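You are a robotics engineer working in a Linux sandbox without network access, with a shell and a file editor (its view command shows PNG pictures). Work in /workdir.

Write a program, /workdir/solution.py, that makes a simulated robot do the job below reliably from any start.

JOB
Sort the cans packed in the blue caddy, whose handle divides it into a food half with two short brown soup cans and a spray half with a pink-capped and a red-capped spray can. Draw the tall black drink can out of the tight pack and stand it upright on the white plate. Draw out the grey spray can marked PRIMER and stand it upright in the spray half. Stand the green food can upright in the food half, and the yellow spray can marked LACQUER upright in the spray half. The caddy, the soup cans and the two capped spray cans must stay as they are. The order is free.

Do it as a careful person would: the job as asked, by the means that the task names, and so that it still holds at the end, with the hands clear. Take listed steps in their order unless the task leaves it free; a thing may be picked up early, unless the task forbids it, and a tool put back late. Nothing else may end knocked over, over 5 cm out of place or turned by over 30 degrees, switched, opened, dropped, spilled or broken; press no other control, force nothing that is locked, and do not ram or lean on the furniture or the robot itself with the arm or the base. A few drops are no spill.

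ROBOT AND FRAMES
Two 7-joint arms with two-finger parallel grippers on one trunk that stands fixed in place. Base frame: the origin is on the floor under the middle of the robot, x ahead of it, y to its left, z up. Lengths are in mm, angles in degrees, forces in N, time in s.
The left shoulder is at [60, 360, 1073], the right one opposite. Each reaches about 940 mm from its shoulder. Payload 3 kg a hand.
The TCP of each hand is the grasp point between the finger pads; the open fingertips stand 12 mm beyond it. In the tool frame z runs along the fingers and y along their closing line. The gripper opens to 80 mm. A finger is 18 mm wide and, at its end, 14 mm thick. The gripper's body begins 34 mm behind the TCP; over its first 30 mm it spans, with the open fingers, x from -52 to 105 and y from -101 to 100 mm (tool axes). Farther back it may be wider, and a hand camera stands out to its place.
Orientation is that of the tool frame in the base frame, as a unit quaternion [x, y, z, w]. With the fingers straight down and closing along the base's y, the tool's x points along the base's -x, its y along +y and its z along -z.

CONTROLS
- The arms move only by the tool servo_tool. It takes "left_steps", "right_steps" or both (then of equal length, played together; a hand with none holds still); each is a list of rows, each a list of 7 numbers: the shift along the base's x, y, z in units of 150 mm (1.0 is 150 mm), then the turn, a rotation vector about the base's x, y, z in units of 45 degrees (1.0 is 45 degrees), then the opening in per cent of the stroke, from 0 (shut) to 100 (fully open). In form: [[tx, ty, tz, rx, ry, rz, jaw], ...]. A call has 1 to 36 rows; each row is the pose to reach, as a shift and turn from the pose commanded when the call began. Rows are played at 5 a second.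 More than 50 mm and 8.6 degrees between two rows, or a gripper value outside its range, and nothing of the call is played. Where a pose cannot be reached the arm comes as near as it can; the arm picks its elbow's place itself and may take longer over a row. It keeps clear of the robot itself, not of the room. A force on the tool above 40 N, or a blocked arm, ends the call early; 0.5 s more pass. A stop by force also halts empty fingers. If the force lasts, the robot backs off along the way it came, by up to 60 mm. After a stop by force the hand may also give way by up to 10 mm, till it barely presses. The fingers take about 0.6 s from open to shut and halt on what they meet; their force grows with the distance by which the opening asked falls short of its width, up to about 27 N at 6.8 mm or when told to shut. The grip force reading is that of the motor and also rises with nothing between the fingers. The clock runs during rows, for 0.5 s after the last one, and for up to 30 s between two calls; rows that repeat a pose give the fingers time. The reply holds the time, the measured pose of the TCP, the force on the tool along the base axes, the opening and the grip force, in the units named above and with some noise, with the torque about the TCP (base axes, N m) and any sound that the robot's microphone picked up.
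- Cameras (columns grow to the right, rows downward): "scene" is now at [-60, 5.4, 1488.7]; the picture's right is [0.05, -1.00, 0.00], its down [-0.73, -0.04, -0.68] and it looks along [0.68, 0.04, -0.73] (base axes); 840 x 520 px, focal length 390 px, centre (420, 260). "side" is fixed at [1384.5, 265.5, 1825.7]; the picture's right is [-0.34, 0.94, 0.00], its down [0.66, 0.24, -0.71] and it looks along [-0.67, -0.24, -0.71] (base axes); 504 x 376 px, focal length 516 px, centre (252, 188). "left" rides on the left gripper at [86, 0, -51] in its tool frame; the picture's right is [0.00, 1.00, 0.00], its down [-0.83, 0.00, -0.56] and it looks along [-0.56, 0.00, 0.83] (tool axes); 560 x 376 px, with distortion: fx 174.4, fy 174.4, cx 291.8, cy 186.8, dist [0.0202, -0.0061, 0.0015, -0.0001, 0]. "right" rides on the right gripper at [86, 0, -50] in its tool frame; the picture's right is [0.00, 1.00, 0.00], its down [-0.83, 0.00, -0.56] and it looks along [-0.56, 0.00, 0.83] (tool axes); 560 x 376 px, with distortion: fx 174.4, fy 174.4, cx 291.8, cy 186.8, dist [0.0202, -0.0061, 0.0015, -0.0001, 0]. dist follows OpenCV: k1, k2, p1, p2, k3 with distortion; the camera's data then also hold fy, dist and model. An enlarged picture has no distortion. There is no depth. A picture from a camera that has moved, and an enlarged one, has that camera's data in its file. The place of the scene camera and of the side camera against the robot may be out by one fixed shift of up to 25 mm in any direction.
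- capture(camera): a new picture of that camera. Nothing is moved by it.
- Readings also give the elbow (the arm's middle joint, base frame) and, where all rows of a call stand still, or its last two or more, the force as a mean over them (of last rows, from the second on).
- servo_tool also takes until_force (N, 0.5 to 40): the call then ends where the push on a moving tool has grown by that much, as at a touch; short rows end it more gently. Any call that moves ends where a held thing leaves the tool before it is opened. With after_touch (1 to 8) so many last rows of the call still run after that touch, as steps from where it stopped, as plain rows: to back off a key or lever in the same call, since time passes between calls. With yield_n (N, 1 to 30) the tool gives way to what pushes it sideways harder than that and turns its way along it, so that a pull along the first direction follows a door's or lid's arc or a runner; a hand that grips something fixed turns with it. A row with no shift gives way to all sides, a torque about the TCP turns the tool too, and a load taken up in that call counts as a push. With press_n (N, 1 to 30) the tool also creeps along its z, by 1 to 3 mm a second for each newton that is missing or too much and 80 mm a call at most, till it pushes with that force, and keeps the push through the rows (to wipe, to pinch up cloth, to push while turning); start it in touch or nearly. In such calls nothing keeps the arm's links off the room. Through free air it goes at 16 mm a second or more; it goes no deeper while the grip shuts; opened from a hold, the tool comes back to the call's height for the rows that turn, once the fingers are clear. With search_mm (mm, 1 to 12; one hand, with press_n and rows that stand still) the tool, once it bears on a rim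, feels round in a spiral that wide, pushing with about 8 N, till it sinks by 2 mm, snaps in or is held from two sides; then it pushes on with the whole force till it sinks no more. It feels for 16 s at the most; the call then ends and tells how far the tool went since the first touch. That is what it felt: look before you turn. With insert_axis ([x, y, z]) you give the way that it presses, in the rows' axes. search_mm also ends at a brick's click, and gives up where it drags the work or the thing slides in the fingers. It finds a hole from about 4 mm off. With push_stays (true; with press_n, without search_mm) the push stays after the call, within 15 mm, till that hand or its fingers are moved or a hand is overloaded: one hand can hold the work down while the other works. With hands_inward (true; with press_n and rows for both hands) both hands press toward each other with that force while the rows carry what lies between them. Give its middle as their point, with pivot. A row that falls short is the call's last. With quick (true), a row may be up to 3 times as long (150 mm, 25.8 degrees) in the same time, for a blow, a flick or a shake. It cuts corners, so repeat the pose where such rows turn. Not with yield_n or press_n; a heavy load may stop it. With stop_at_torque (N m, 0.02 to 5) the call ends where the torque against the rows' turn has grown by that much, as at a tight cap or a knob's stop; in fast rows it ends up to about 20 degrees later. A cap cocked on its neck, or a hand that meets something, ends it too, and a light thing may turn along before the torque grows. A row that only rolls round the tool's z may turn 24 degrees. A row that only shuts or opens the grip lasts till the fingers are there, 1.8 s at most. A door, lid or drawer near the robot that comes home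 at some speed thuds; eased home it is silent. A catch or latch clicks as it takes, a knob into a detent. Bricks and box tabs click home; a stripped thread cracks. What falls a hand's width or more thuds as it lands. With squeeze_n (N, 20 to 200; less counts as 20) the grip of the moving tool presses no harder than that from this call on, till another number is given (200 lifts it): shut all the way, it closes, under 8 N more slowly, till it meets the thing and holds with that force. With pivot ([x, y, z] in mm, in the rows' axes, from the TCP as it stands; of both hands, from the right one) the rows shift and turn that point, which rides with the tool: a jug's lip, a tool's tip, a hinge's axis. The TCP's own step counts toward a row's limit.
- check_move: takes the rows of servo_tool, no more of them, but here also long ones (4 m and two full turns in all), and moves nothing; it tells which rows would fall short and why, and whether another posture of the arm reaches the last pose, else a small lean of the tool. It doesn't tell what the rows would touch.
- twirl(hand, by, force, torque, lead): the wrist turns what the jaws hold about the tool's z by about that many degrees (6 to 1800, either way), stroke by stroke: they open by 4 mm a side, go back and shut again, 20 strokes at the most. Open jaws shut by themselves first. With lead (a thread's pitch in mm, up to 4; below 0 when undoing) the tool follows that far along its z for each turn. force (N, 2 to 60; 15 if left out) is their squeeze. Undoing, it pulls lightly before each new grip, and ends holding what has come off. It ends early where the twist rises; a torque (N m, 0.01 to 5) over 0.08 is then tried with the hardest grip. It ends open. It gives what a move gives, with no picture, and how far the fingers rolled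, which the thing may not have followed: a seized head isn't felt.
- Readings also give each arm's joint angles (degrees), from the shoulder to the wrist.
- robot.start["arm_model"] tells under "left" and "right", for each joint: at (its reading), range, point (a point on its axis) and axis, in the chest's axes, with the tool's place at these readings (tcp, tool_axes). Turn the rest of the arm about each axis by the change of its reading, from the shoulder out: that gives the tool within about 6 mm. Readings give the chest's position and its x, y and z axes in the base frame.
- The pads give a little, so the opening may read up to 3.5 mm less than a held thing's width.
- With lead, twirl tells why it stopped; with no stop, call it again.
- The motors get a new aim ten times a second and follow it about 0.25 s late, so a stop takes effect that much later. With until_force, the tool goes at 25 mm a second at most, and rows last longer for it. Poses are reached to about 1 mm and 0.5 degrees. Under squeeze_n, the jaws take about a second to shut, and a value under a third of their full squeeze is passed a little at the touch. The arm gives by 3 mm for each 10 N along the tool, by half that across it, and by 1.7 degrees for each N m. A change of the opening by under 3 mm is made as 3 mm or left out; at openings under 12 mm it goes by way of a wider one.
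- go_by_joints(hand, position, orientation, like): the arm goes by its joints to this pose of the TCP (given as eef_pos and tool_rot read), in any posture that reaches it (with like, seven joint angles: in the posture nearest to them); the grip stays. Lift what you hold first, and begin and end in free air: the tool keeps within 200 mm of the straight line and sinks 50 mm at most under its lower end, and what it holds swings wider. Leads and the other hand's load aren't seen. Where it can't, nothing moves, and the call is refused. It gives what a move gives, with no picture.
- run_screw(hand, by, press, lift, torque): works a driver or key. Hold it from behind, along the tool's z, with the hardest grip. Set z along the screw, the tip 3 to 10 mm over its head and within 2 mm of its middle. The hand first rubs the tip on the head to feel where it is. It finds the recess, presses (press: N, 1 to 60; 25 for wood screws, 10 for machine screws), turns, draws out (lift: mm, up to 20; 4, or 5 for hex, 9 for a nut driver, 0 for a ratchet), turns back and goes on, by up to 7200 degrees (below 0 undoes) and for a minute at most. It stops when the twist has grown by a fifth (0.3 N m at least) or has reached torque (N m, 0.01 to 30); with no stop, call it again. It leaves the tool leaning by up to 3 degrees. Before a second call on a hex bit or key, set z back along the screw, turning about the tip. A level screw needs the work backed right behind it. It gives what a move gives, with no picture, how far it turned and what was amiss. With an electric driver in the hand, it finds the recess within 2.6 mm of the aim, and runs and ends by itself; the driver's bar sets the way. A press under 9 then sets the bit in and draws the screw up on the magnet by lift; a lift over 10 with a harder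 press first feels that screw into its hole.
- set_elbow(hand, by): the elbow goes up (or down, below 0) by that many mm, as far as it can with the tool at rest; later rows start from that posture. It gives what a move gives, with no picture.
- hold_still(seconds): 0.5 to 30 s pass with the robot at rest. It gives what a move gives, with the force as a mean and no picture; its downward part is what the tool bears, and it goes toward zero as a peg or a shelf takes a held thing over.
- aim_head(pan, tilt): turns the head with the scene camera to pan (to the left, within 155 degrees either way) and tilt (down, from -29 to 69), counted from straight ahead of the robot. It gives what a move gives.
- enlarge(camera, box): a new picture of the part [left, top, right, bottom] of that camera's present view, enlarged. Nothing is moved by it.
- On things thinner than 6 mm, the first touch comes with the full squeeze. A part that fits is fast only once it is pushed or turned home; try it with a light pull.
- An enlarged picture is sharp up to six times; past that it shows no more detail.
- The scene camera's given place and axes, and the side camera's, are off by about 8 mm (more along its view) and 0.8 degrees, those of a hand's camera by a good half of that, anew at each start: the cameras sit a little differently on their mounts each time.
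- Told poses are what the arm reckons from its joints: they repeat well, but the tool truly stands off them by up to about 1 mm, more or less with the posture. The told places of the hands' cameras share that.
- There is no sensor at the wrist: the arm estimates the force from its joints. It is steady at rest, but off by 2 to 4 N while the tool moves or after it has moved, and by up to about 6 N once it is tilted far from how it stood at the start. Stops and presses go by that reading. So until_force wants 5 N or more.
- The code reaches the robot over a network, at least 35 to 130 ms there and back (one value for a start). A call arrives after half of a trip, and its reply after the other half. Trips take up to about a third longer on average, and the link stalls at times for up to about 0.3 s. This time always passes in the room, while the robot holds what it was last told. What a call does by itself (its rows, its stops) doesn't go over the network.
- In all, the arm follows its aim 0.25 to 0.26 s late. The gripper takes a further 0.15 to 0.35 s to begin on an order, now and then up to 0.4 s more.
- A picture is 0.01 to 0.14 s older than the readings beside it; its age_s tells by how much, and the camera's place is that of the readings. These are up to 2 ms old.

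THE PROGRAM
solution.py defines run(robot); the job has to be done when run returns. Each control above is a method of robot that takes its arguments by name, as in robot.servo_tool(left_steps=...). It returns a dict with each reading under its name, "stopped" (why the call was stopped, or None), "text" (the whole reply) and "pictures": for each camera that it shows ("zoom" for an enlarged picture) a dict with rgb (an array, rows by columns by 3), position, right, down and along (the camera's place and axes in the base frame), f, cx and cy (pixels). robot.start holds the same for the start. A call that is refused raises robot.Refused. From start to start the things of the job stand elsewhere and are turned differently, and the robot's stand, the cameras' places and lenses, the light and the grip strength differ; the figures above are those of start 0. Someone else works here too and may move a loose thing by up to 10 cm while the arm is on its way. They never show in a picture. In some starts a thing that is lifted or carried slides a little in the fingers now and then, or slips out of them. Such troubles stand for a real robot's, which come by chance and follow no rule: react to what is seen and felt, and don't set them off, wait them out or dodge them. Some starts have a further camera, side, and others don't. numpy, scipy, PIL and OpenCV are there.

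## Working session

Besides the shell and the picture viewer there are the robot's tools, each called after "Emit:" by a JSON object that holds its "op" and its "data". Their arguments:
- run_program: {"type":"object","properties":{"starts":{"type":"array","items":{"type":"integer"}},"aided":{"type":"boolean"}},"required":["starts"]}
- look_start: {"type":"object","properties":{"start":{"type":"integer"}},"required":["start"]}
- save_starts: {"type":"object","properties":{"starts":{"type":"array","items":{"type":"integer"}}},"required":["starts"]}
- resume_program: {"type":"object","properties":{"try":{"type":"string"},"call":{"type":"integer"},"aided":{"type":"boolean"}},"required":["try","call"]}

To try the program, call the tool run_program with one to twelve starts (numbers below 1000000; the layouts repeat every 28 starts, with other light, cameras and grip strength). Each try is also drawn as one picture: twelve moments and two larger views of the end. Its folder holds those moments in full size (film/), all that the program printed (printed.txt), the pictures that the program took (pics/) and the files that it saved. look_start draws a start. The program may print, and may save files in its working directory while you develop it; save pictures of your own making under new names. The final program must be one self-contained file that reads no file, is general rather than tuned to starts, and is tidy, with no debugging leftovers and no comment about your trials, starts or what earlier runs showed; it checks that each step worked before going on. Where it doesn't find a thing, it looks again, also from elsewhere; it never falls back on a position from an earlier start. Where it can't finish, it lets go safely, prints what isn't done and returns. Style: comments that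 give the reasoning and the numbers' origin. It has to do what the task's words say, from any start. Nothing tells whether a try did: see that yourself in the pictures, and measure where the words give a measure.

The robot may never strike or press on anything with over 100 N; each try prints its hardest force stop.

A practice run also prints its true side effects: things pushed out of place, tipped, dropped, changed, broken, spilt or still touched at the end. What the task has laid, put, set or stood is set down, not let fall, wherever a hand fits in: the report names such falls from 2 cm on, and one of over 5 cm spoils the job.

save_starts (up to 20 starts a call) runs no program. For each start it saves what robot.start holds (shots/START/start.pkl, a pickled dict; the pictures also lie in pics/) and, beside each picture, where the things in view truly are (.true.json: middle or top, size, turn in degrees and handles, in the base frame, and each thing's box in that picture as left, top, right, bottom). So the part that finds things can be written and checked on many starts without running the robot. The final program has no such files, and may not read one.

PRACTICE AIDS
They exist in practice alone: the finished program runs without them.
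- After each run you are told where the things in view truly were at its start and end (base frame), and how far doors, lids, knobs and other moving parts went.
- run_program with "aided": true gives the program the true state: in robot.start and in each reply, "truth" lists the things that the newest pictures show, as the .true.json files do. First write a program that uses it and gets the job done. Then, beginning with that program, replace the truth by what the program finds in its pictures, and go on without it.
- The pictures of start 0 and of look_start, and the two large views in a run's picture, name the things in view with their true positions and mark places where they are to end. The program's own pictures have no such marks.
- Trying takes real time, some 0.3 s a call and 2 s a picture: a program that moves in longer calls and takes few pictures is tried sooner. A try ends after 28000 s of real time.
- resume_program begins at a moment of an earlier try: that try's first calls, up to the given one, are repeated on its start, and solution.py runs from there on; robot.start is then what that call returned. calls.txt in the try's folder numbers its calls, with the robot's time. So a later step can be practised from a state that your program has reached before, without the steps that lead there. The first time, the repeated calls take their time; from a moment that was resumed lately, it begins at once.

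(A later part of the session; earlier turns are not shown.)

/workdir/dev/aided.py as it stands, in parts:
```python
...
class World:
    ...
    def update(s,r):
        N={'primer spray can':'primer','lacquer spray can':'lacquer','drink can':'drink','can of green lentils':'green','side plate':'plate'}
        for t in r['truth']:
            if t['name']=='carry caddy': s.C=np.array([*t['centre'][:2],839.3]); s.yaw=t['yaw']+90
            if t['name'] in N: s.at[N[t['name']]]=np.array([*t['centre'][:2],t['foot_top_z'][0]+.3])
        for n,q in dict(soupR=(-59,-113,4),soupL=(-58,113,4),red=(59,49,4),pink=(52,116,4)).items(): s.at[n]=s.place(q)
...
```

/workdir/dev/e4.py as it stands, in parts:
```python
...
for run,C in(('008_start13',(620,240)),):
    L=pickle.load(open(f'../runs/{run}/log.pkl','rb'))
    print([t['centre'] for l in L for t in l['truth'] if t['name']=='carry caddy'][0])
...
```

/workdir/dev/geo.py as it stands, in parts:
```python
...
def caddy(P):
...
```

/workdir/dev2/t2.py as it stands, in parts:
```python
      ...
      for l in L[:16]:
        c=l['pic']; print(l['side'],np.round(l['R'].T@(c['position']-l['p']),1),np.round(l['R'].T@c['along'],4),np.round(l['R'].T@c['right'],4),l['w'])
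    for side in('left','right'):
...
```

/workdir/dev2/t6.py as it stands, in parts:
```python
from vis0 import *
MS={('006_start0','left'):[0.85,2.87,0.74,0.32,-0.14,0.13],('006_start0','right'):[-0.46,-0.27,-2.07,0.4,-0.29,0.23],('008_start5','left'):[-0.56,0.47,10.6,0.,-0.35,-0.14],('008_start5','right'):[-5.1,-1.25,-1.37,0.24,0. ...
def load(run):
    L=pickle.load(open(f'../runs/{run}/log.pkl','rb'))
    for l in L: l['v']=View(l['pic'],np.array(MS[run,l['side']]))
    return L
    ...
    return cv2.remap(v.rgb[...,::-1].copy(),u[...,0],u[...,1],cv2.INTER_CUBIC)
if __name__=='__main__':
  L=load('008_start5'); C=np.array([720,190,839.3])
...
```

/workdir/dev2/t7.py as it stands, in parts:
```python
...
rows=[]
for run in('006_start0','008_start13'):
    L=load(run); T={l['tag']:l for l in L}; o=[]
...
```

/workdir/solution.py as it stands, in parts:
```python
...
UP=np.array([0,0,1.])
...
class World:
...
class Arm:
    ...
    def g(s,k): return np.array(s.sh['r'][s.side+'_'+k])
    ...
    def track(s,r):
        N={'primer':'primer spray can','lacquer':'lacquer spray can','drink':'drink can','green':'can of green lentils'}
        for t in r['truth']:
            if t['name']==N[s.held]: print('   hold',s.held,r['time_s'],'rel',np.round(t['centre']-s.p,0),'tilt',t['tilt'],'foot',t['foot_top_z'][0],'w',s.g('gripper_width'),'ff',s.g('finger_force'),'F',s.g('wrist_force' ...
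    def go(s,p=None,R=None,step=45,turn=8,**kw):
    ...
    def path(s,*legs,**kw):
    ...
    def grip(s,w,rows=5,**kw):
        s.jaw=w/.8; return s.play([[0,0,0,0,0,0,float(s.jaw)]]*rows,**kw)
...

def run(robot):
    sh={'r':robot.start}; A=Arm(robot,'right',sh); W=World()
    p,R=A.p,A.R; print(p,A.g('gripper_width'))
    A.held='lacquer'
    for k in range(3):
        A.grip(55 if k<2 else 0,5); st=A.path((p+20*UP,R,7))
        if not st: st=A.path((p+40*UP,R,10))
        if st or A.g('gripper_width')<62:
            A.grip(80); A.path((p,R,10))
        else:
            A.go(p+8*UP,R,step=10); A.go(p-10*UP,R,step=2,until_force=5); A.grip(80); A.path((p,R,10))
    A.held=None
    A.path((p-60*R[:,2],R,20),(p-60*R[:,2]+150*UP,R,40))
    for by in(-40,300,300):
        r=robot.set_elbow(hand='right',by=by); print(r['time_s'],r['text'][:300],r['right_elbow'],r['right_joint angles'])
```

```bash
cd /workdir && head -12 runs/009_start19/printed.txt | cut -c1-220
```

```text
[ 562.7 -216.1  995.2] 80.0
   hold lacquer 43.7 rel [  3.   1. -64.] tilt 1 foot 839.0 w 63.1 ff 19.8 F [-0.1  1.3  2.2]
   hold lacquer 44.9 rel [  3.   1. -85.] tilt 2 foot 839.0 w 61.0 ff 14.1 F [1.9 0.3 6.9]
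  STOP 45.8 stopped in row 2 (right hand): the held thing left the tool; the commanded pose is now the measured one
   hold lacquer 45.8 rel [   5.   -3. -102.] tilt 1 foot 839.0 w 53.0 ff 0.1 F [0.4 2.7 1.2]
   hold lacquer 47.8 rel [   6.   -3. -102.] tilt 1 foot 839.0 w 80.0 ff 0.1 F [0.2 2.8 1.1]
   hold lacquer 49.2 rel [  4.  -2. -64.] tilt 1 foot 839.0 w 80.0 ff 0.0 F [0.1 2.2 2. ]
   hold lacquer 51.2 rel [  3.   0. -65.] tilt 2 foot 839.0 w 63.1 ff 24.7 F [-0.8 -0.2  5.3]
   hold lacquer 54.0 rel [  3.  -0. -82.] tilt 1 foot 842.0 w 62.7 ff 24.1 F [-1.3  2.6 -2.1]
   hold lacquer 56.0 rel [  2.   1. -82.] tilt 1 foot 862.0 w 62.7 ff 24.4 F [-1.5  1.7 -2.9]
   hold lacquer 57.7 rel [  2.   1. -80.] tilt 1 foot 839.0 w 62.8 ff 23.9 F [ 1.8  1.1 21.9]
  SHORT 7.9 0.9 [ 92.5 -18.2 -75.3 154.7  15.5 -15.7 -36. ]
```

View /workdir/runs/009_start19/film.png

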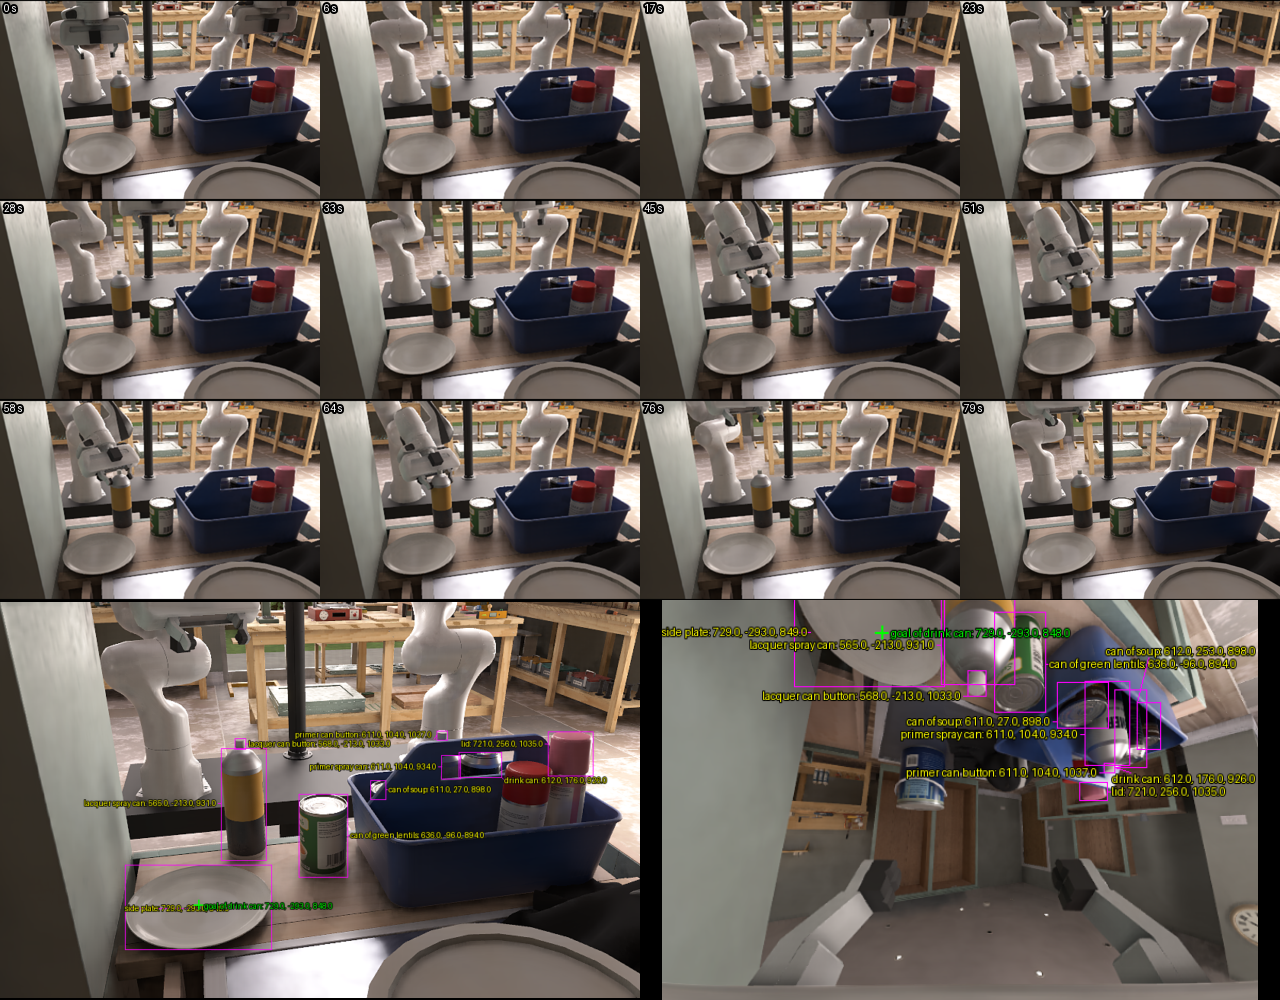

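```bash
cd /workdir && python3 - <<'EOF'
s=open('solution.py').read()
s=s[:s.index('def run(robot)')]
s+='''
def run(robot):
    sh={'r':robot.start}; A=Arm(robot,'right',sh); W=World()
    p,R=A.p,A.R; print(p,A.g('gripper_width'),A.g('joint angles'))
    A.held='lacquer'
    for k,w in enumerate((0,0,62.5,62.5,60,55)):
        print('ask',w); A.grip(w,5); st=A.path((p+10*UP,R,4)); print(A.g('joint angles'))
        if not st: st=A.path((p+35*UP,R,25),(p+25*UP,R,25))
        if not st: A.go(p-10*UP,R,step=4,until_force=5)
        A.grip(80); A.path((p,R,10))
'''
s=s.replace("'rel',np.round(t['centre']-s.p,0)","np.round(t['centre']-s.p,0)[2]").replace("'   hold',s.held,","").replace("[:150]","[:60]")
open('solution.py','w').write(s)
EOF
```

```text
(no output)
```

Emit:
{"op": "resume_program", "data": {"try": "008_start19", "call": 35, "aided": true}}

```text
start 19: the program ran to its end; ended at 99 s after 36 calls; force stops 0; side effects: none; picture: runs/010_start19/film.png
truly, at the start (base frame, mm): drink can middle [612.0, 176.0, 926.0], turned -90.0 degrees; side plate middle [729.0, -293.0, 849.0], turned -93.0 degrees; primer spray can middle [611.0, 104.0, 934.0], turned -90.0 degrees; can of green lentils middle [636.0, -96.0, 894.0], turned -6.0 degrees; lacquer spray can middle [566.0, -215.0, 931.0], turned -140.0 degrees; lacquer can button middle [569.0, -215.0, 1033.0], slid to -0.0 (shut 0.0, open 4.0); lid middle [721.0, 256.0, 1035.0], turned -90.0 degrees; primer can button middle [611.0, 104.0, 1037.0], slid to -0.0 (shut 0.0, open 4.0); lid middle [728.0, 190.0, 997.0], turned -90.0 degrees; air freshener can middle [727.0, 259.0, 943.0], turned -90.0 degrees; can of soup middle [612.0, 253.0, 898.0], turned -90.0 degrees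; penetrating oil can middle [729.0, 190.0, 925.0], turned -90.0 degrees; carry caddy middle [670.0, 140.0, 945.0], turned -90.0 degrees; can of soup middle [611.0, 27.0, 898.0], turned -90.0 degrees; hard hat middle [1005.0, 200.0, 911.0], turned -60.0 degrees
truly, at the end (base frame, mm): drink can middle [612.0, 176.0, 926.0], turned -90.0 degrees; side plate middle [729.0, -293.0, 849.0], turned -93.0 degrees; primer spray can middle [611.0, 104.0, 934.0], turned -90.0 degrees; can of green lentils middle [636.0, -96.0, 894.0], turned -6.0 degrees; lacquer spray can middle [563.0, -218.0, 931.0], turned -141.0 degrees; lacquer can button middle [566.0, -218.0, 1033.0], slid to -0.0 (shut 0.0, open 4.0); can of soup middle [611.0, 27.0, 898.0], turned -90.0 degrees; primer can button middle [611.0, 104.0, 1037.0], slid to -0.0 (shut 0.0, open 4.0); carry caddy middle [670.0, 140.0, 945.0], turned -90.0 degrees; lid middle [721.0, 256.0, 1035.0], turned -90.0 degrees; lid middle [728.0, 190.0, 997.0], turned -90.0 degrees; can of soup middle [612.0, 253.0, 898.0], turned -90.0 degrees; penetrating oil can middle [729.0, 190.0, 925.0], turned -90.0 degrees
truly, parts that move: lacquer can button slides from 0 (shut) to 4 (open) mm: -0 at the start, -0 to -0 on the way, -0 at the end; primer can button slides from 0 (shut) to 4 (open) mm: -0 at the start, -0 to -0 on the way, -0 at the end
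f 0.1 F [1.3 2.2 1.5]
ask 0
53.4 -64.0 tilt 1 foot 839.0 w 63.1 ff 24.0 F [0.5 1.3 1.3]
54.6 -64.0 tilt 1 foot 849.0 w 63.1 ff 24.4 F [-0.4  1.2 -2.7]
[ 93.6 -17.6 -76.1 155.   16.  -15.8 -35.7]
56.0 -67.0 tilt 2 foot 861.0 w 63.1 ff 23.9 F [-0.4  2.5 -2.7]
  STOP 58.2 stopped in row 8 (right hand): the force on the tool changed
58.2 -67.0 tilt 2 foot 839.0 w 63.1 ff 23.6 F [-0.2  2.2 -2.5]
60.2 -67.0 tilt 1 foot 839.0 w 80.0 ff 0.0 F [0.7 2.8 2.1]
61.0 -64.0 tilt 1 foot 839.0 w 80.0 ff 0.0 F [-0.9  2.3  1.8]
ask 62.5
63.0 -64.0 tilt 1 foot 839.0 w 63.1 ff 0.6 F [-0.3  0.3  2.7]
64.2 -74.0 tilt 0 foot 840.0 w 63.1 ff 0.4 F [-0.6  1.6  1. ]
[ 93.3 -17.5 -76.  154.9  15.2 -15.4 -35. ]
65.4 -88.0 tilt 1 foot 839.0 w 63.1 ff 0.1 F [-0.6  2.1  1.4]
  STOP 66.6 stopped in row 3 (right hand): the force on the tool changed
66.6 -86.0 tilt 1 foot 839.0 w 63.2 ff 0.2 F [-0.3  0.9  1.7]
68.4 -86.0 tilt 1 foot 839.0 w 80.0 ff 0.1 F [-0.2  1.4  1.7]
69.6 -64.0 tilt 1 foot 839.0 w 80.0 ff 0.0 F [-0.6  1.2  2.1]
ask 62.5
71.6 -64.0 tilt 1 foot 839.0 w 63.1 ff 13.9 F [0.3 1.3 1.4]
72.8 -64.0 tilt 1 foot 849.0 w 63.1 ff 14.5 F [-1.   1.5 -3.1]
[ 93.1 -17.2 -75.9 155.1  14.5 -15.6 -34.3]
74.3 -64.0 tilt 2 foot 864.0 w 63.1 ff 14.2 F [ 0.2  2.1 -2. ]
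  STOP 76.6 stopped in row 8 (right hand): the force on the tool changed
76.6 -64.0 tilt 2 foot 839.0 w 63.1 ff 14.1 F [-0.9  1.4 -1.4]
78.6 -64.0 tilt 1 foot 839.0 w 80.0 ff 0.0 F [-1.   1.6  2.2]
79.4 -64.0 tilt 1 foot 839.0 w 80.0 ff 0.1 F [-0.5  1.6  1.3]
ask 60
81.6 -65.0 tilt 1 foot 839.0 w 63.1 ff 19.2 F [-0.9  0.9  4.3]
82.8 -65.0 tilt 2 foot 848.0 w 63.1 ff 19.4 F [ 0.   2.4 -2.6]
[ 92.2 -16.8 -75.1 155.1  14.  -15.  -33.9]
84.0 -65.0 tilt 1 foot 864.0 w 63.1 ff 19.2 F [-2.1  2.3 -2.8]
  STOP 86.2 stopped in row 8 (right hand): the force on the tool changed
86.2 -65.0 tilt 1 foot 840.0 w 63.1 ff 19.1 F [ 0.6  1.9 -3.4]
88.2 -65.0 tilt 1 foot 839.0 w 80.0 ff 0.1 F [1.1 1.8 1.4]
89.0 -65.0 tilt 1 foot 839.0 w 80.0 ff 0.1 F [1.1 1.8 1.5]
ask 55
91.0 -65.0 tilt 1 foot 840.0 w 63.1 ff 19.8 F [1.4 1.6 2.2]
92.2 -64.0 tilt 2 foot 848.0 w 63.1 ff 19.3 F [-0.6  1.3 -2.3]
[ 92.5 -16.3 -75.5 154.9  13.6 -15.1 -32.9]
93.4 -65.0 tilt 1 foot 863.0 w 63.1 ff 19.1 F [ 0.   1.6 -2.6]
  STOP 95.7 stopped in row 8 (right hand): the force on the tool changed
95.7 -65.0 tilt 2 foot 839.0 w 63.1 ff 19.5 F [-0.2  2.  -3. ]
97.7 -65.0 tilt 1 foot 839.0 w 80.0 ff 0.2 F [-0.6  2.2  1.5]
98.5 -64.0 tilt 1 foot 839.0 w 80.0 ff 0.1 F [0.1 1.4 1.7]
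```

```bash
cd /workdir && grep -v "w 80\|w 79" runs/010_start19/printed.txt | cut -c1-100
```

```text
[ 562.7 -216.   995.1] 80.0 [ 99.1 -18.3 -81.7 155.   16.3 -17.3 -36.8]
ask 0
43.7 -64.0 tilt 1 foot 839.0 w 63.1 ff 24.3 F [-0.3  1.4  1.6]
44.9 -64.0 tilt 1 foot 849.0 w 63.1 ff 24.6 F [ 0.5  2.8 -3.7]
[ 93.4 -17.8 -75.8 154.9  16.9 -15.4 -36.5]
46.1 -64.0 tilt 2 foot 864.0 w 63.1 ff 24.6 F [-0.9  1.7 -2.4]
  STOP 48.4 stopped in row 8 (right hand): the force on the tool changed
48.4 -65.0 tilt 2 foot 839.0 w 63.1 ff 23.8 F [-0.7  2.9 -2.2]
ask 0
53.4 -64.0 tilt 1 foot 839.0 w 63.1 ff 24.0 F [0.5 1.3 1.3]
54.6 -64.0 tilt 1 foot 849.0 w 63.1 ff 24.4 F [-0.4  1.2 -2.7]
[ 93.6 -17.6 -76.1 155.   16.  -15.8 -35.7]
56.0 -67.0 tilt 2 foot 861.0 w 63.1 ff 23.9 F [-0.4  2.5 -2.7]
  STOP 58.2 stopped in row 8 (right hand): the force on the tool changed
58.2 -67.0 tilt 2 foot 839.0 w 63.1 ff 23.6 F [-0.2  2.2 -2.5]
ask 62.5
63.0 -64.0 tilt 1 foot 839.0 w 63.1 ff 0.6 F [-0.3  0.3  2.7]
64.2 -74.0 tilt 0 foot 840.0 w 63.1 ff 0.4 F [-0.6  1.6  1. ]
[ 93.3 -17.5 -76.  154.9  15.2 -15.4 -35. ]
65.4 -88.0 tilt 1 foot 839.0 w 63.1 ff 0.1 F [-0.6  2.1  1.4]
  STOP 66.6 stopped in row 3 (right hand): the force on the tool changed
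66.6 -86.0 tilt 1 foot 839.0 w 63.2 ff 0.2 F [-0.3  0.9  1.7]
ask 62.5
71.6 -64.0 tilt 1 foot 839.0 w 63.1 ff 13.9 F [0.3 1.3 1.4]
72.8 -64.0 tilt 1 foot 849.0 w 63.1 ff 14.5 F [-1.   1.5 -3.1]
[ 93.1 -17.2 -75.9 155.1  14.5 -15.6 -34.3]
74.3 -64.0 tilt 2 foot 864.0 w 63.1 ff 14.2 F [ 0.2  2.1 -2. ]
  STOP 76.6 stopped in row 8 (right hand): the force on the tool changed
76.6 -64.0 tilt 2 foot 839.0 w 63.1 ff 14.1 F [-0.9  1.4 -1.4]
ask 60
81.6 -65.0 tilt 1 foot 839.0 w 63.1 ff 19.2 F [-0.9  0.9  4.3]
82.8 -65.0 tilt 2 foot 848.0 w 63.1 ff 19.4 F [ 0.   2.4 -2.6]
[ 92.2 -16.8 -75.1 155.1  14.  -15.  -33.9]
84.0 -65.0 tilt 1 foot 864.0 w 63.1 ff 19.2 F [-2.1  2.3 -2.8]
  STOP 86.2 stopped in row 8 (right hand): the force on the tool changed
86.2 -65.0 tilt 1 foot 840.0 w 63.1 ff 19.1 F [ 0.6  1.9 -3.4]
ask 55
91.0 -65.0 tilt 1 foot 840.0 w 63.1 ff 19.8 F [1.4 1.6 2.2]
92.2 -64.0 tilt 2 foot 848.0 w 63.1 ff 19.3 F [-0.6  1.3 -2.3]
[ 92.5 -16.3 -75.5 154.9  13.6 -15.1 -32.9]
93.4 -65.0 tilt 1 foot 863.0 w 63.1 ff 19.1 F [ 0.   1.6 -2.6]
  STOP 95.7 stopped in row 8 (right hand): the force on the tool changed
95.7 -65.0 tilt 2 foot 839.0 w 63.1 ff 19.5 F [-0.2  2.  -3. ]
```

```bash
cd /workdir/dev2 && cat > p1.py <<'EOF'
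"""Sort the cans of the blue caddy.

Lengths are in mm, angles in degrees. All measuring is done with the two hand
cameras: each is first aligned on its own fingers, then outline models of the
things are fitted to its pictures.
"""
from itertools import product

import cv2
import numpy as np
from scipy.spatial.transform import Rotation

UP = np.array([0.0, 0.0, 1.0])


class Trouble(Exception):
    """A step did not go as planned; the caller looks again and starts it anew."""


def unit(v):
    return v / (np.linalg.norm(v, axis=-1, keepdims=True) + 1e-9)


def turn(axis, degrees):
    return Rotation.from_euler(axis, degrees, degrees=True).as_matrix()


def grid(*ranges):
    return np.array(list(product(*ranges)), float)


def span(half, step):
    return np.arange(-half, half + step / 2, step)


def climb(score, start, steps, rounds=4):
    """Pattern search: go to the best neighbour till none is better, then halve the steps."""
    best = np.array(start, float)
    moves = grid(*[(0, -s, s) if s else (0,) for s in steps])
    for _ in range(rounds):
        for _ in range(6):
            scores = score(best + moves)
            best = best + moves[scores.argmax()]
            if scores.argmax() == 0:
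                break
        moves /= 2
    return best, scores.max()


def best_of(score, candidates, keep=1):
    """The candidates that score highest; taken in batches to bound the memory."""
    batches = np.array_split(candidates, len(candidates) // 2000 + 1)
    scores = np.concatenate([score(batch) for batch in batches])
    return candidates[np.argsort(-scores)[:keep]]


def along_lines(lines, count):
    """Evenly spread points on straight lines, and the direction of the line at each."""
    lines = np.asarray(lines, float)
    run = lines[:, 1] - lines[:, 0]
    points = lines[:, :1] + ((np.arange(count) + 0.5) / count)[:, None] * run[:, None]
    return points.reshape(-1, 3), np.repeat(unit(run), count, axis=0)


# ---------------------------------------------------------------- the things

class Shape:
    """A round thing, described by (radius, height) pairs from its foot up.

    profile: the solid, for clearances.
    limbs:   stretches of the profile whose outline shows.
    rings:   (radius, height, slope) of circular edges; slope is how fast the face
             above narrows: 0 for a printed edge, FLAT for a rim seen all round.
    paints:  (radius, height, slope, colour) of bands that tell it from its like.
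    """

    def __init__(self, profile, limbs, rings, paints):
        self.profile = np.array(profile, float)
        self.radius, self.height = self.profile[0, 0], self.profile[-1, 1]
        self.limbs = np.array([(r0 + t * (r1 - r0), h0 + t * (h1 - h0), (r0 - r1) / (h1 - h0), side)
                               for (r0, h0), (r1, h1), count in limbs
                               for t in (np.arange(count) + 0.5) / count
                               for side in (-1, 1)]).reshape(-1, 4)
        self.rings = self._circles(rings, 11)
        self.paints = [(self._circles([band[:3]], 24), band[3]) for band in paints]

    @staticmethod
    def _circles(circles, step):
        return np.array([(r, h, slope, np.radians(angle)) for r, h, slope in circles
                         for angle in span(176 if slope else 66, step * (1 if r > 15 else 3))])


FLAT = 1e3
# Sizes and label heights of the things, as measured on them.
SPRAY_CAN = dict(profile=[(32, 0), (32, 160.2), (19.5, 179), (8.5, 184), (8.5, 200.5), (0, 200.5)],
                 limbs=[((32, 95), (32, 158), 9), ((32, 160.2), (19.5, 179), 3), ((8.3, 189), (8.3, 199), 2)],
                 rings=[(32, 151.3, 0), (32, 160.2, 0.665), (8, 200, FLAT)])
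FOOD_CAN = dict(profile=[(37.5, 0), (37.5, 110), (0, 110)],
                limbs=[((36.8, 50), (36.8, 102), 6)], rings=[(37.3, 109, FLAT)])
SHAPES = {
    'lacquer': Shape(**SPRAY_CAN, paints=[(32, 143, 0, 'yellow'), (32, 130, 0, 'yellow'), (24, 172, 0.665, 'pale')]),
    'primer': Shape(**SPRAY_CAN, paints=[(32, 143, 0, 'pale'), (32, 130, 0, 'pale'), (24, 172, 0.665, 'pale')]),
    'green': Shape(**FOOD_CAN, paints=[(37, 98, 0, 'green'), (37, 60, 0, 'green'), (20, 108, FLAT, 'pale')]),
    'soup': Shape(**FOOD_CAN, paints=[(20, 108, FLAT, 'pale')]),
    'drink': Shape([(33, 0), (33, 151), (28, 160), (28, 166), (0, 166)],
                   [((33, 95), (33, 150), 7)], [(33, 143.3, 0), (27.5, 165, FLAT)],
                   [(33, 135, 0, 'dark'), (33, 120, 0, 'dark'), (15, 164, FLAT, 'pale')]),
    'red': Shape([(33, 0), (33, 177), (0, 177)], [((33, 135), (33, 172), 4)], [(32, 176, FLAT)],
                 [(24, 177, FLAT, 'red')]),
    # The pink-capped can leans a little, so its solid is taken wider than its cap.
    'pink': Shape([(32, 0), (32, 221), (0, 221)], [((28.5, 175), (28.5, 212), 4)], [(27.5, 218, FLAT)],
                  [(20, 220, FLAT, 'pink')]),
    'plate': Shape([(100, 0), (100, 20), (0, 20)], [], [(99, 19.5, FLAT)],
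                   [(85, 17, FLAT, 'pale'), (60, 8, FLAT, 'pale')]),
}

# The caddy in its own frame: origin on the worktop under its middle, x across
# the divider towards the far half, y along it.
RIM_X, RIM_Y, RIM_Z = 130, 180, 116
FLOOR = 4
RIM_LINES = ([[(s * RIM_X, y, RIM_Z), (s * RIM_X, y + 150, RIM_Z)] for s in (-1, 1) for y in (-150, 0)]
             + [[(x, s * RIM_Y, RIM_Z), (x + 100, s * RIM_Y, RIM_Z)] for s in (-1, 1) for x in (-100, 0)])
HANDLE_LINES = [[(0, -100, 203), (0, 0, 203)], [(0, 0, 203), (0, 100, 203)],
                [(0, -160, 125), (0, -105, 195)], [(0, 160, 125), (0, 105, 195)]]

# Edges of an open finger that face the hand's camera, in tool axes, as measured
# on the gripper. Each is ordered so that the white plastic lies on the same side.
FINGER_EDGES = np.array([
    [(8.75, 49.4, 10.6), (8.75, 54.5, 10.6)], [(8.75, 54.5, 10.3), (8.75, 54.6, -5.2)],
    [(8.75, 56.2, -5.4), (10.5, 65.7, -22.45)], [(-10, 56.8, -21), (-8.75, 47.9, -5.4)],
    [(-8.75, 47.9, -5.4), (8.75, 48.3, -5.1)], [(8.75, 49.6, -5.1), (8.75, 49.4, 10.6)]])

# Hue (degrees), saturation and value ranges, wide enough for a colour cast and for shade.
COLOURS = {'blue': ((200, 245), (0.4, 1), (0.08, 1)), 'yellow': ((25, 60), (0.55, 1), (0.15, 1)),
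           'green': ((75, 155), (0.3, 1), (0.12, 1)), 'red': ((340, 375), (0.6, 1), (0.15, 1)),
           'pink': ((305, 360), (0.2, 0.62), (0.25, 1)), 'pale': ((0, 360), (0, 0.28), (0.25, 1)),
           'dark': ((0, 360), (0, 1), (0, 0.27))}


# ---------------------------------------------------------------- pictures

class View:
    """A picture, where its camera stood, and what can be read off at any point in space."""

    def __init__(self, picture):
        self.rgb = picture['rgb'].astype(np.float32)
        self.eye = np.array(picture['position'], float)
        self.axes = np.column_stack([picture['right'], picture['down'], picture['along']])
        self.focal = np.array([picture['f'], picture.get('fy', picture['f'])])
        self.centre = np.array([picture['cx'], picture['cy']]) - 0.5
        self.dist = picture.get('dist', np.zeros(5))
        self.open = np.ones(self.rgb.shape[:2], np.float32)     # 0 where the hand hides the room
        self.maps = {}

    def pixels(self, local):
        """Pixels of points in the camera's axes; those behind it or far aside land outside."""
        depth = np.maximum(local[..., 2], 1e-3)
        x, y = np.clip(local[..., 0] / depth, -2, 2), np.clip(local[..., 1] / depth, -2, 2)
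        k1, k2, p1, p2, k3 = self.dist
        rr = x * x + y * y
        radial = 1 + rr * (k1 + rr * (k2 + rr * k3))
        lens = np.stack([x * radial + 2 * p1 * x * y + p2 * (rr + 2 * x * x),
                         y * radial + 2 * p2 * x * y + p1 * (rr + 2 * y * y)], -1)
        return lens * self.focal + self.centre

    def project(self, points):
        return self.pixels((points - self.eye) @ self.axes)

    @staticmethod
    def sample(image, pixels):
        return cv2.remap(image, pixels.astype(np.float32), None, cv2.INTER_LINEAR)

    def slopes(self):
        smooth = cv2.GaussianBlur(self.rgb, (0, 0), 0.7)
        return cv2.Sobel(smooth, -1, 1, 0) / 8, cv2.Sobel(smooth, -1, 0, 1) / 8

    def edge_map(self, blur):
        """Edges as vectors at twice their angle: so light-to-dark and dark-to-light agree,
        and texture without a direction sums to nothing. Strong edges level off at 1."""
        if blur not in self.maps:
            gx, gy = self.slopes()
            field = np.dstack([(gx * gx - gy * gy).mean(-1), (2 * gx * gy).mean(-1)])
            strength = np.sqrt(np.linalg.norm(field, axis=-1, keepdims=True))
            field /= (strength + 1e-3) * (strength + 6)
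            self.maps[blur] = cv2.GaussianBlur(field, (0, 0), blur) if blur else field
        return self.maps[blur]

    def colour_map(self, colour):
        if colour not in self.maps:
            hsv = cv2.cvtColor(cv2.GaussianBlur(self.rgb / 255, (0, 0), 0.8), cv2.COLOR_RGB2HSV)
            (h0, h1), (s0, s1), (v0, v1) = COLOURS[colour]
            hue, sat, val = cv2.split(hsv)
            inside = ((hue - h0) % 360 <= h1 - h0) & (sat >= s0) & (sat <= s1) & (val >= v0) & (val <= v1 + 1e-3)
            self.maps[colour] = cv2.GaussianBlur(inside.astype(np.float32), (0, 0), 1.5)
        return self.maps[colour]

    def edges_at(self, points, directions, blur):
        """How well an edge runs through each point in its direction, and whether it is in view."""
        pixels = self.project(points)
        dx, dy = np.moveaxis(unit(self.project(points + directions) - pixels), -1, 0)
        field = self.sample(self.edge_map(blur), pixels)
        return field[..., 0] * (dy * dy - dx * dx) - field[..., 1] * 2 * dx * dy, self.sample(self.open, pixels)

    def colour_at(self, points, colour):
        pixels = self.project(points)
        return self.sample(self.colour_map(colour), pixels), self.sample(self.open, pixels)


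def share(readings, least):
    """Mean of (value, weight) readings for each candidate. Fewer than `least` points
    count as that many, so that a thing that is hardly in view cannot score."""
    total = sum((value * weight).sum(-1) for value, weight in readings)
    return total / np.maximum(sum(weight.sum(-1) for _, weight in readings), least)


class Pose:
    """Candidate places of a round thing as one camera sees them."""

    def __init__(self, view, feet, axes):
        self.feet, self.axes = feet[:, None], np.broadcast_to(axes, feet.shape)[:, None]
        offset = view.eye - self.feet
        self.eye_height = (offset * self.axes).sum(-1)
        level = offset - self.eye_height[..., None] * self.axes
        self.eye_range = np.linalg.norm(level, axis=-1) + 1e-6
        self.near = unit(level)
        self.across = np.cross(self.axes, self.near)

    def _horizon(self, radius, height, slope):
        """Cosine of the angle round the axis up to which a face is turned to the camera."""
        return (radius - slope * (self.eye_height - height)) / self.eye_range

    def _at(self, radius, height, angle):
        out = np.cos(angle)[..., None] * self.near + np.sin(angle)[..., None] * self.across
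        return self.feet + radius[:, None] * out + height[:, None] * self.axes, out

    def circles(self, table):
        radius, height, slope, angle = table.T
        points, out = self._at(radius, height, angle)
        faces = np.cos(angle) > np.minimum(self._horizon(radius, height, slope), radius / self.eye_range) + 0.1
        return points, np.cross(self.axes, out), faces

    def outline(self, shape):
        radius, height, slope, side = shape.limbs.T
        horizon = self._horizon(radius, height, slope)
        points, out = self._at(radius, height, side * np.arccos(np.clip(horizon, -1, 1)))
        limbs = points, self.axes - slope[:, None] * out, abs(horizon) < 0.8
        return [np.concatenate(pair, axis=1) for pair in zip(limbs, self.circles(shape.rings))]


def edge_score(shape, views, feet, axes=UP, blur=0, unhidden=None):
    readings = []
    for i, view in enumerate(views):
        points, directions, faces = Pose(view, feet, axes).outline(shape)
        value, weight = view.edges_at(points, directions, blur)
        readings.append((value, weight * faces * (unhidden[i] if unhidden else 1)))
    return share(readings, 20 * len(views))


def paint_score(shape, views, feet, axes=UP):
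    poses = [Pose(view, feet, axes) for view in views]
    scores = []
    for table, colour in shape.paints:
        readings = []
        for view, pose in zip(views, poses):
            points, _, faces = pose.circles(table)
            value, weight = view.colour_at(points, colour)
            readings.append((value, weight * faces))
        scores.append(share(readings, 2 * len(views)))
    return np.mean(scores, axis=0)


def align_on_fingers(views, tool):
    """The shift and roll that bring the told camera to the true one, in its own axes.

    The open fingers stand still in the pictures while the room moves, so the median
    over a few pictures leaves their edges alone. `tool` is the pose for views[0].
    """
    view, (tcp, axes) = views[0], tool
    slope = np.median([np.dstack([g.mean(-1) for g in v.slopes()]) for v in views], axis=0)
    slope /= np.linalg.norm(slope, axis=-1, keepdims=True) + 15
    edges = np.concatenate([FINGER_EDGES, FINGER_EDGES[:, ::-1] * [1, -1, 1]])
    points, directions = along_lines((edges @ axes.T + tcp - view.eye) @ view.axes, 6)

    def score(errors, image):
        roll = turn('z', errors[:, 3:])
        pixels = view.pixels((points - errors[:, None, :3]) @ roll)
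        run = unit(view.pixels((points + directions - errors[:, None, :3]) @ roll) - pixels)
        across = view.sample(image, pixels)
        return (across[..., 1] * run[..., 0] - across[..., 0] * run[..., 1]).mean(-1)

    # The mount is told to about 4 mm, less well along the view.
    rough = cv2.GaussianBlur(slope, (0, 0), 1.5)
    start = best_of(lambda e: score(e, rough), grid(span(12, 1.5), span(12, 1.5), span(20, 2), [0]))[0]
    return climb(lambda e: score(e, slope), start, (0.8, 0.8, 0.8, 0.4))
EOF
cat > h1.py <<'EOF'
from p1 import *
import pickle,time
E=[]
for s in range(40):
    st=pickle.load(open(f'../shots/{s}/start.pkl','rb'))
    for side in('left','right'):
        v=View(st['pictures'][side]); t=time.time()
        e,sc=align_on_fingers([v],(np.array(st[side+'_eef_pos']),Rotation.from_quat(st[side+'_tool_rot']).as_matrix())); E.append([*e,sc])
        if s in(0,5,13): print(s,side,e.round(2),round(sc,2),round(time.time()-t,2))
E=np.array(E); print(E.mean(0).round(2),E.std(0).round(2),E.min(0).round(2),E.max(0).round(2)); print(np.sort(E[:,4]).round(2))
EOF
python3 h1.py
```

```text
0 left [-0.4  2.9  1.5  0.2] 0.74 0.08
0 right [-0.8 -0.5 -1.1  0.2] 0.63 0.08
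5 left [-0.7   1.3  11.3  -0.25] 0.65 0.08
5 right [-3.8 -2.1 -1.1 -0.1] 0.66 0.08
13 left [ 2.   -2.    4.3   0.35] 0.72 0.08
13 right [-2.3  -1.9   2.1  -0.15] 0.62 0.08
[-0.35 -0.5   0.53 -0.07  0.67] [2.73 2.94 5.43 0.32 0.04] [ -7.2   -6.4  -13.    -0.7    0.58] [ 7.8   6.1  12.9   0.7   0.75]
[0.58 0.58 0.6  0.61 0.61 0.61 0.61 0.61 0.61 0.61 0.62 0.62 0.62 0.62
 0.63 0.63 0.63 0.63 0.64 0.64 0.64 0.64 0.65 0.65 0.65 0.65 0.65 0.65
 0.65 0.66 0.66 0.66 0.66 0.66 0.66 0.66 0.67 0.67 0.67 0.67 0.68 0.68
 0.68 0.68 0.68 0.69 0.69 0.69 0.69 0.69 0.69 0.7  0.7  0.7  0.7  0.7
 0.7  0.71 0.71 0.71 0.71 0.71 0.71 0.71 0.72 0.72 0.72 0.72 0.72 0.73
 0.73 0.73 0.73 0.73 0.73 0.73 0.73 0.74 0.74 0.75]
```

```bash
cd /workdir/dev2 && cat > h2.py <<'EOF'
from p1 import *
import p1,pickle,time,sys
N={'primer':'primer spray can','lacquer':'lacquer spray can','drink':'drink can','green':'can of green lentils','plate':'side plate'}
def load(run,mode='tool'):
    L=pickle.load(open(f'../runs/{run}/log.pkl','rb'))
    for side in('left','right'):
        S=[l for l in L if l['side']==side]; C=[l for l in S if l['tag']=='cal']
        if not S: continue
        for l in S: l['v']=View(l['pic'])
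        v=C[0]['v']; e,sc=align_on_fingers([l['v'] for l in C],(C[0]['p'],C[0]['R']))
        eye=C[0]['R'].T@(v.eye+v.axes@e[:3]-C[0]['p']); axes=C[0]['R'].T@v.axes@turn('z',e[3])
        for l in S:
            v=l['v']
            if mode=='tool': v.eye=l['p']+l['R']@eye; v.axes=l['R']@axes
            else: v.eye=v.eye+v.axes@e[:3]; v.axes=v.axes@turn('z',e[3])
            w=l['w']/2
            for s in(-1,1):
                for part in([(x,s*(w+y),z) for x in(-9,9) for y in(-.5,15) for z in(-6,12)],[(x,s*(w+y),z) for x in(-10,10) for y,z in((8,-5),(17,-5),(11,-23),(27,-22),(11,-34),(27,-34))]):
                    cv2.fillConvexPoly(v.open,cv2.convexHull(v.project(np.array(part)@l['R'].T+l['p']).round().astype(np.int32)),0)
            v.open[int(v.project(l['p']+l['R']@[15,0,-33])[1]):]=0
            v.open=cv2.erode(v.open,np.ones((5,5)),borderValue=0)
    return L
def tr(l,n):
    t=[t for t in l['truth'] if t['name']==N[n]]
    if t: t=t[0]; return np.array([*t['centre'][:2],t['foot_top_z'][0]+.3])
def cad(L): return np.array([[*t['centre'][:2],839.3,0] for l in L for t in l['truth'] if t['name']=='carry caddy'][0])
def caddy_pts(poses,pts): return pts@turn('z',poses[:,3:]).transpose(0,2,1)+poses[:,None,:3]
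def rim_score(views,poses,blur,lines=RIM_LINES):
    P,T=along_lines(lines,10); R=turn('z',poses[:,3:]).transpose(0,2,1)
    return share([v.edges_at(P@R+poses[:,None,:3],T@R,blur) for v in views],20*len(views))
if __name__=='__main__':
  for mode in('tool','cam'):
    print(mode)
    for run in('006_start0','008_start5','008_start13'):
        L=load(run,mode); c=cad(L)
        for name,S in(('left',L[:6]),('right',L[6:12]),('all',L[:12])):
            V=[l['v'] for l in S]
            b,sc=climb(lambda p:rim_score(V,p,2),c+[3,-3,3,.5],(3,3,3,1),2); b,sc=climb(lambda p:rim_score(V,p,0),b,(1,1,1,.3),3)
            o=f'{run} {name} caddy {(b-c).round(1)} {sc:.2f} '
            for n in N:
                f=[tr(l,n) for l in L[:12] if tr(l,n) is not None][0]
                b,sc=climb(lambda p:edge_score(SHAPES[n],V,p,blur=1.5),f,(2,2,2),1); b,sc=climb(lambda p:edge_score(SHAPES[n],V,p),b,(1,1,1),3)
                o+=f'{n[:3]} {(b-f).round(1)} {sc:.2f}/{paint_score(SHAPES[n],V,b[None])[0]:.2f} '
            print(o)
EOF
python3 h2.py
```

```text
tool
006_start0 left caddy [ 3.5 -0.2 -2.5 -0.2] 0.57 pri [-0.2  0.  -0.8] 0.60/0.69 lac [ 0.  0. -2.] 0.52/0.76 dri [-1.2 -0.2  1. ] 0.57/0.87 gre [0.  3.8 2.2] 0.53/0.46 pla [-0.5  4.5  2.2] 0.52/0.98 
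006_start0 right caddy [ 4.2  7.  -1.   0.4] 0.51 pri [ 0.   0.5 -0.5] 0.58/0.79 lac [ 1.2  0.5 -1.8] 0.54/0.57 dri [0.  0.2 2.8] 0.35/0.57 gre [ 2.  -0.5 -0.2] 0.56/0.36 pla [2.  2.5 3.5] 0.73/1.00 
006_start0 all caddy [ 4.   0.8 -1.2  0.4] 0.53 pri [-0.2  0.  -0.2] 0.59/0.74 lac [ 0.2  0.5 -1.5] 0.52/0.66 dri [-0.8 -0.5  1.5] 0.45/0.70 gre [ 1.5 -0.2 -1. ] 0.53/0.44 pla [1.5 2.2 1.2] 0.59/0.99 
008_start5 left caddy [ 4.5  0.5 -1.2  0.5] 0.58 pri [0. 0. 0.] 0.61/0.78 lac [ 1.2  1.5 -0.8] 0.48/0.82 dri [-1.2 -0.2  0.5] 0.55/0.74 gre [3.2 0.8 0.2] 0.40/0.36 pla [2.5 3.8 2. ] 0.64/1.00 
008_start5 right caddy [ 5.   7.  -3.  -0.1] 0.54 pri [ 0.5  0.2 -1.2] 0.61/0.78 lac [ 0.   0.  -0.8] 0.55/0.62 dri [ 0.  -0.8  1. ] 0.35/0.55 gre [ 2.8 -0.5 -0.8] 0.57/0.36 pla [-1.   1.   2.8] 0.76/1.00 
008_start5 all caddy [ 4.8  0.  -1.8  0.3] 0.55 pri [ 0.2 -0.2 -0.8] 0.61/0.78 lac [ 1.8  0.  -2.2] 0.51/0.71 dri [-0.5 -0.2  0.2] 0.44/0.62 gre [ 2.8 -0.2 -0.8] 0.48/0.36 pla [1.8 1.  0.5] 0.66/1.00 
008_start13 left caddy [ 4.  -1.5 -1.8 -0.6] 0.59 pri [ 0.  -0.2 -0.5] 0.63/0.71 lac [-0.2 -2.  -1.5] 0.49/0.82 dri [-0.5 -0.8  1.2] 0.57/0.87 gre [-1.5  2.   2. ] 0.51/0.41 pla [-3.5  3.   3.5] 0.67/1.00 
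008_start13 right caddy [ 3.   7.8 -3.   0.2] 0.51 pri [-1.5  0.  -0.2] 0.57/0.76 lac [ 0.5  1.  -1.5] 0.52/0.75 dri [-2.   1.2 -0.5] 0.29/0.57 gre [ 1.  -0.2 -1. ] 0.54/0.35 pla [-0.2  2.   2.5] 0.71/1.00 
008_start13 all caddy [ 3.5  0.  -2.2  0.3] 0.54 pri [-0.8 -0.2  0. ] 0.57/0.74 lac [-1.8  0.5  0.2] 0.49/0.78 dri [-0.5 -0.8  1. ] 0.44/0.70 gre [ 0.5 -1.2  0.5] 0.48/0.41 pla [-1.   2.   3.2] 0.68/1.00 
cam
006_start0 left caddy [ 3.2  0.  -2.5 -0.2] 0.58 pri [-0.2  0.  -1.5] 0.59/0.70 lac [-0.2 -0.8 -2.8] 0.52/0.76 dri [-1.  -0.5  0.2] 0.56/0.86 gre [0.  2.5 1. ] 0.51/0.47 pla [-1.2  4.5  2. ] 0.52/0.98 
006_start0 right caddy [ 3.2  0.8 -1.2  0.7] 0.49 pri [-0.2 -0.2  0. ] 0.57/0.78 lac [ 0.5  0.8 -1. ] 0.51/0.57 dri [0.  0.5 2. ] 0.35/0.57 gre [ 1.  -0.5  1.2] 0.53/0.37 pla [1.8 2.2 3.2] 0.73/1.00 
006_start0 all caddy [ 3.8  0.5 -1.5  0.2] 0.53 pri [-0.5  0.  -0.5] 0.57/0.74 lac [-0.2  0.5 -1.5] 0.50/0.66 dri [-1.  -0.5  1.2] 0.45/0.70 gre [ 1.2 -0.8 -1.2] 0.50/0.44 pla [1.8 1.8 1. ] 0.58/0.99 
008_start5 left caddy [ 4.   0.2 -1.   0.6] 0.57 pri [-0.2 -0.5  0. ] 0.60/0.78 lac [ 1.2  1.  -0.8] 0.47/0.82 dri [-1.2 -1.   0.8] 0.55/0.73 gre [ 3.   0.  -0.2] 0.40/0.35 pla [2.5 2.8 1.5] 0.63/1.00 
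008_start5 right caddy [ 5.5  6.8 -4.  -0.2] 0.56 pri [ 0.8  0.2 -1.5] 0.62/0.78 lac [ 1.  -0.5 -2. ] 0.56/0.63 dri [ 0.8  1.  -0.8] 0.36/0.55 gre [ 2.5 -0.8 -1.8] 0.58/0.36 pla [-1.2  0.5  2.8] 0.76/1.00 
008_start5 all caddy [ 4.5 -0.2 -2.   0.4] 0.55 pri [ 0.2 -0.5 -1. ] 0.60/0.78 lac [ 1.8 -0.5 -2.2] 0.51/0.71 dri [-1.  -1.2  0.5] 0.44/0.61 gre [ 2.8 -0.8 -1. ] 0.49/0.36 pla [1.8 0.2 0. ] 0.66/1.00 
008_start13 left caddy [ 2.5 -1.2 -0.2 -0.4] 0.59 pri [-0.2 -0.5 -0.5] 0.60/0.71 lac [-0.8 -2.  -1.2] 0.49/0.83 dri [ 0.2 -0.5 -1. ] 0.55/0.86 gre [-2.2  1.2  2.2] 0.50/0.42 pla [-4.5  1.8  3.8] 0.67/1.00 
008_start13 right caddy [ 2.8  7.5 -2.5  0.2] 0.50 pri [-2.  -0.8  0.8] 0.57/0.75 lac [-0.2  1.  -0.5] 0.52/0.75 dri [-2.  1.  0.] 0.29/0.57 gre [ 1.  -0.5  0.5] 0.52/0.35 pla [-0.5  2.2  4. ] 0.71/1.00 
008_start13 all caddy [ 2.8 -0.2 -1.2  0.2] 0.53 pri [-1.2 -0.2  0.2] 0.56/0.74 lac [-2.2  0.5  1. ] 0.48/0.78 dri [-0.8 -0.5  0.5] 0.43/0.70 gre [ 0.  -1.5  1. ] 0.48/0.41 pla [-1.2  2.2  4.2] 0.67/1.00 
```

```bash
cd /workdir/dev2 && cat > h3.py <<'EOF'
from h2 import *
def lines(X,Y,Z):
    c=[(X,-Y+30,Z),(X,0,Z),(X,Y-30,Z)]
    return [[(s*X,-s*(Y-30),Z),(s*X,0,Z)] for s in(-1,1)]+[[(s*X,0,Z),(s*X,s*(Y-30),Z)] for s in(-1,1)]+[[(s*(X-30),s*Y,Z),(0,s*Y,Z)] for s in(-1,1)]+[[(0,s*Y,Z),(-s*(X-30),s*Y,Z)] for s in(-1,1)]
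def score(views,poses,gap,dims=(130,180,116),n=10):
    P,T=along_lines(lines(*dims),n); out=np.cross(T,UP); R=turn('z',poses[:,3:]).transpose(0,2,1); rd=[]
    for v in views:
        a,wa=v.colour_at((P-gap*out)@R+poses[:,None,:3],'blue'); b,wb=v.colour_at((P+gap*out)@R+poses[:,None,:3],'blue'); rd.append((a-b,wa*wb))
    return share(rd,n*3*len(views))
if __name__=='__main__':
  for run in('006_start0','008_start5','008_start13'):
    L=load(run); c=cad(L)
    for name,S in(('left',L[:6]),('right',L[6:12]),('all',L[:12])):
        V=[l['v'] for l in S]
        b,sc=climb(lambda p:score(V,p,6),c+[5,-5,5,1],(4,4,4,2),2); b,sc=climb(lambda p:score(V,p,2),b,(1,1,1,.4),3)
        d,s2=climb(lambda D:np.array([score(V,c[None],2,d)[0] for d in D]),(130,180,116),(1,1,1),3)
        print(run,name,(b-c).round(1),round(sc,2),d,round(s2,2))
    if run=='006_start0':
        ims=[]
        for l in L[:12]:
            v=l['v']; im=v.rgb[...,::-1].copy(); im[...,1]+=80*v.colour_map('blue'); im[...,2]+=80*(1-v.open); im=np.clip(im,0,255).astype(np.uint8)
            for u in v.project(along_lines(lines(130,180,116),10)[0]+c[:3]): cv2.circle(im,tuple(u.round().astype(int)),1,(0,0,255),-1)
            ims.append(im)
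        cv2.imwrite('../v/m1.png',np.vstack([np.hstack(ims[i:i+3]) for i in range(0,12,3)]))
EOF
python3 h3.py
```

```text
006_start0 left [ 3.8  0.2 -2.8  0. ] 0.37 [125.5  176.25 119.  ] 0.4
006_start0 right [ 4.2  1.8 -2.8  0.2] 0.37 [125.5  179.25 117.25] 0.36
006_start0 all [ 4.2  1.  -2.2  0.1] 0.36 [125.75 178.5  116.25] 0.37
008_start5 left [ 2.5 -0.2 -3.   0.1] 0.38 [127.5  176.75 117.5 ] 0.37
008_start5 right [ 4.2 -0.8 -0.8 -0.6] 0.36 [127.5  180.75 115.75] 0.31
008_start5 all [ 3.  -0.2 -2.5 -0.1] 0.36 [128.  180.  113.5] 0.32
008_start13 left [ 2.5 -1.2 -1.2 -0.6] 0.38 [127.5  177.25 118.75] 0.35
008_start13 right [ 2.5  0.8 -1.2 -0. ] 0.38 [127.75 179.5  115.5 ] 0.36
008_start13 all [ 2.8 -0.5 -0.8 -0.4] 0.37 [127.75 179.5  115.5 ] 0.35
```

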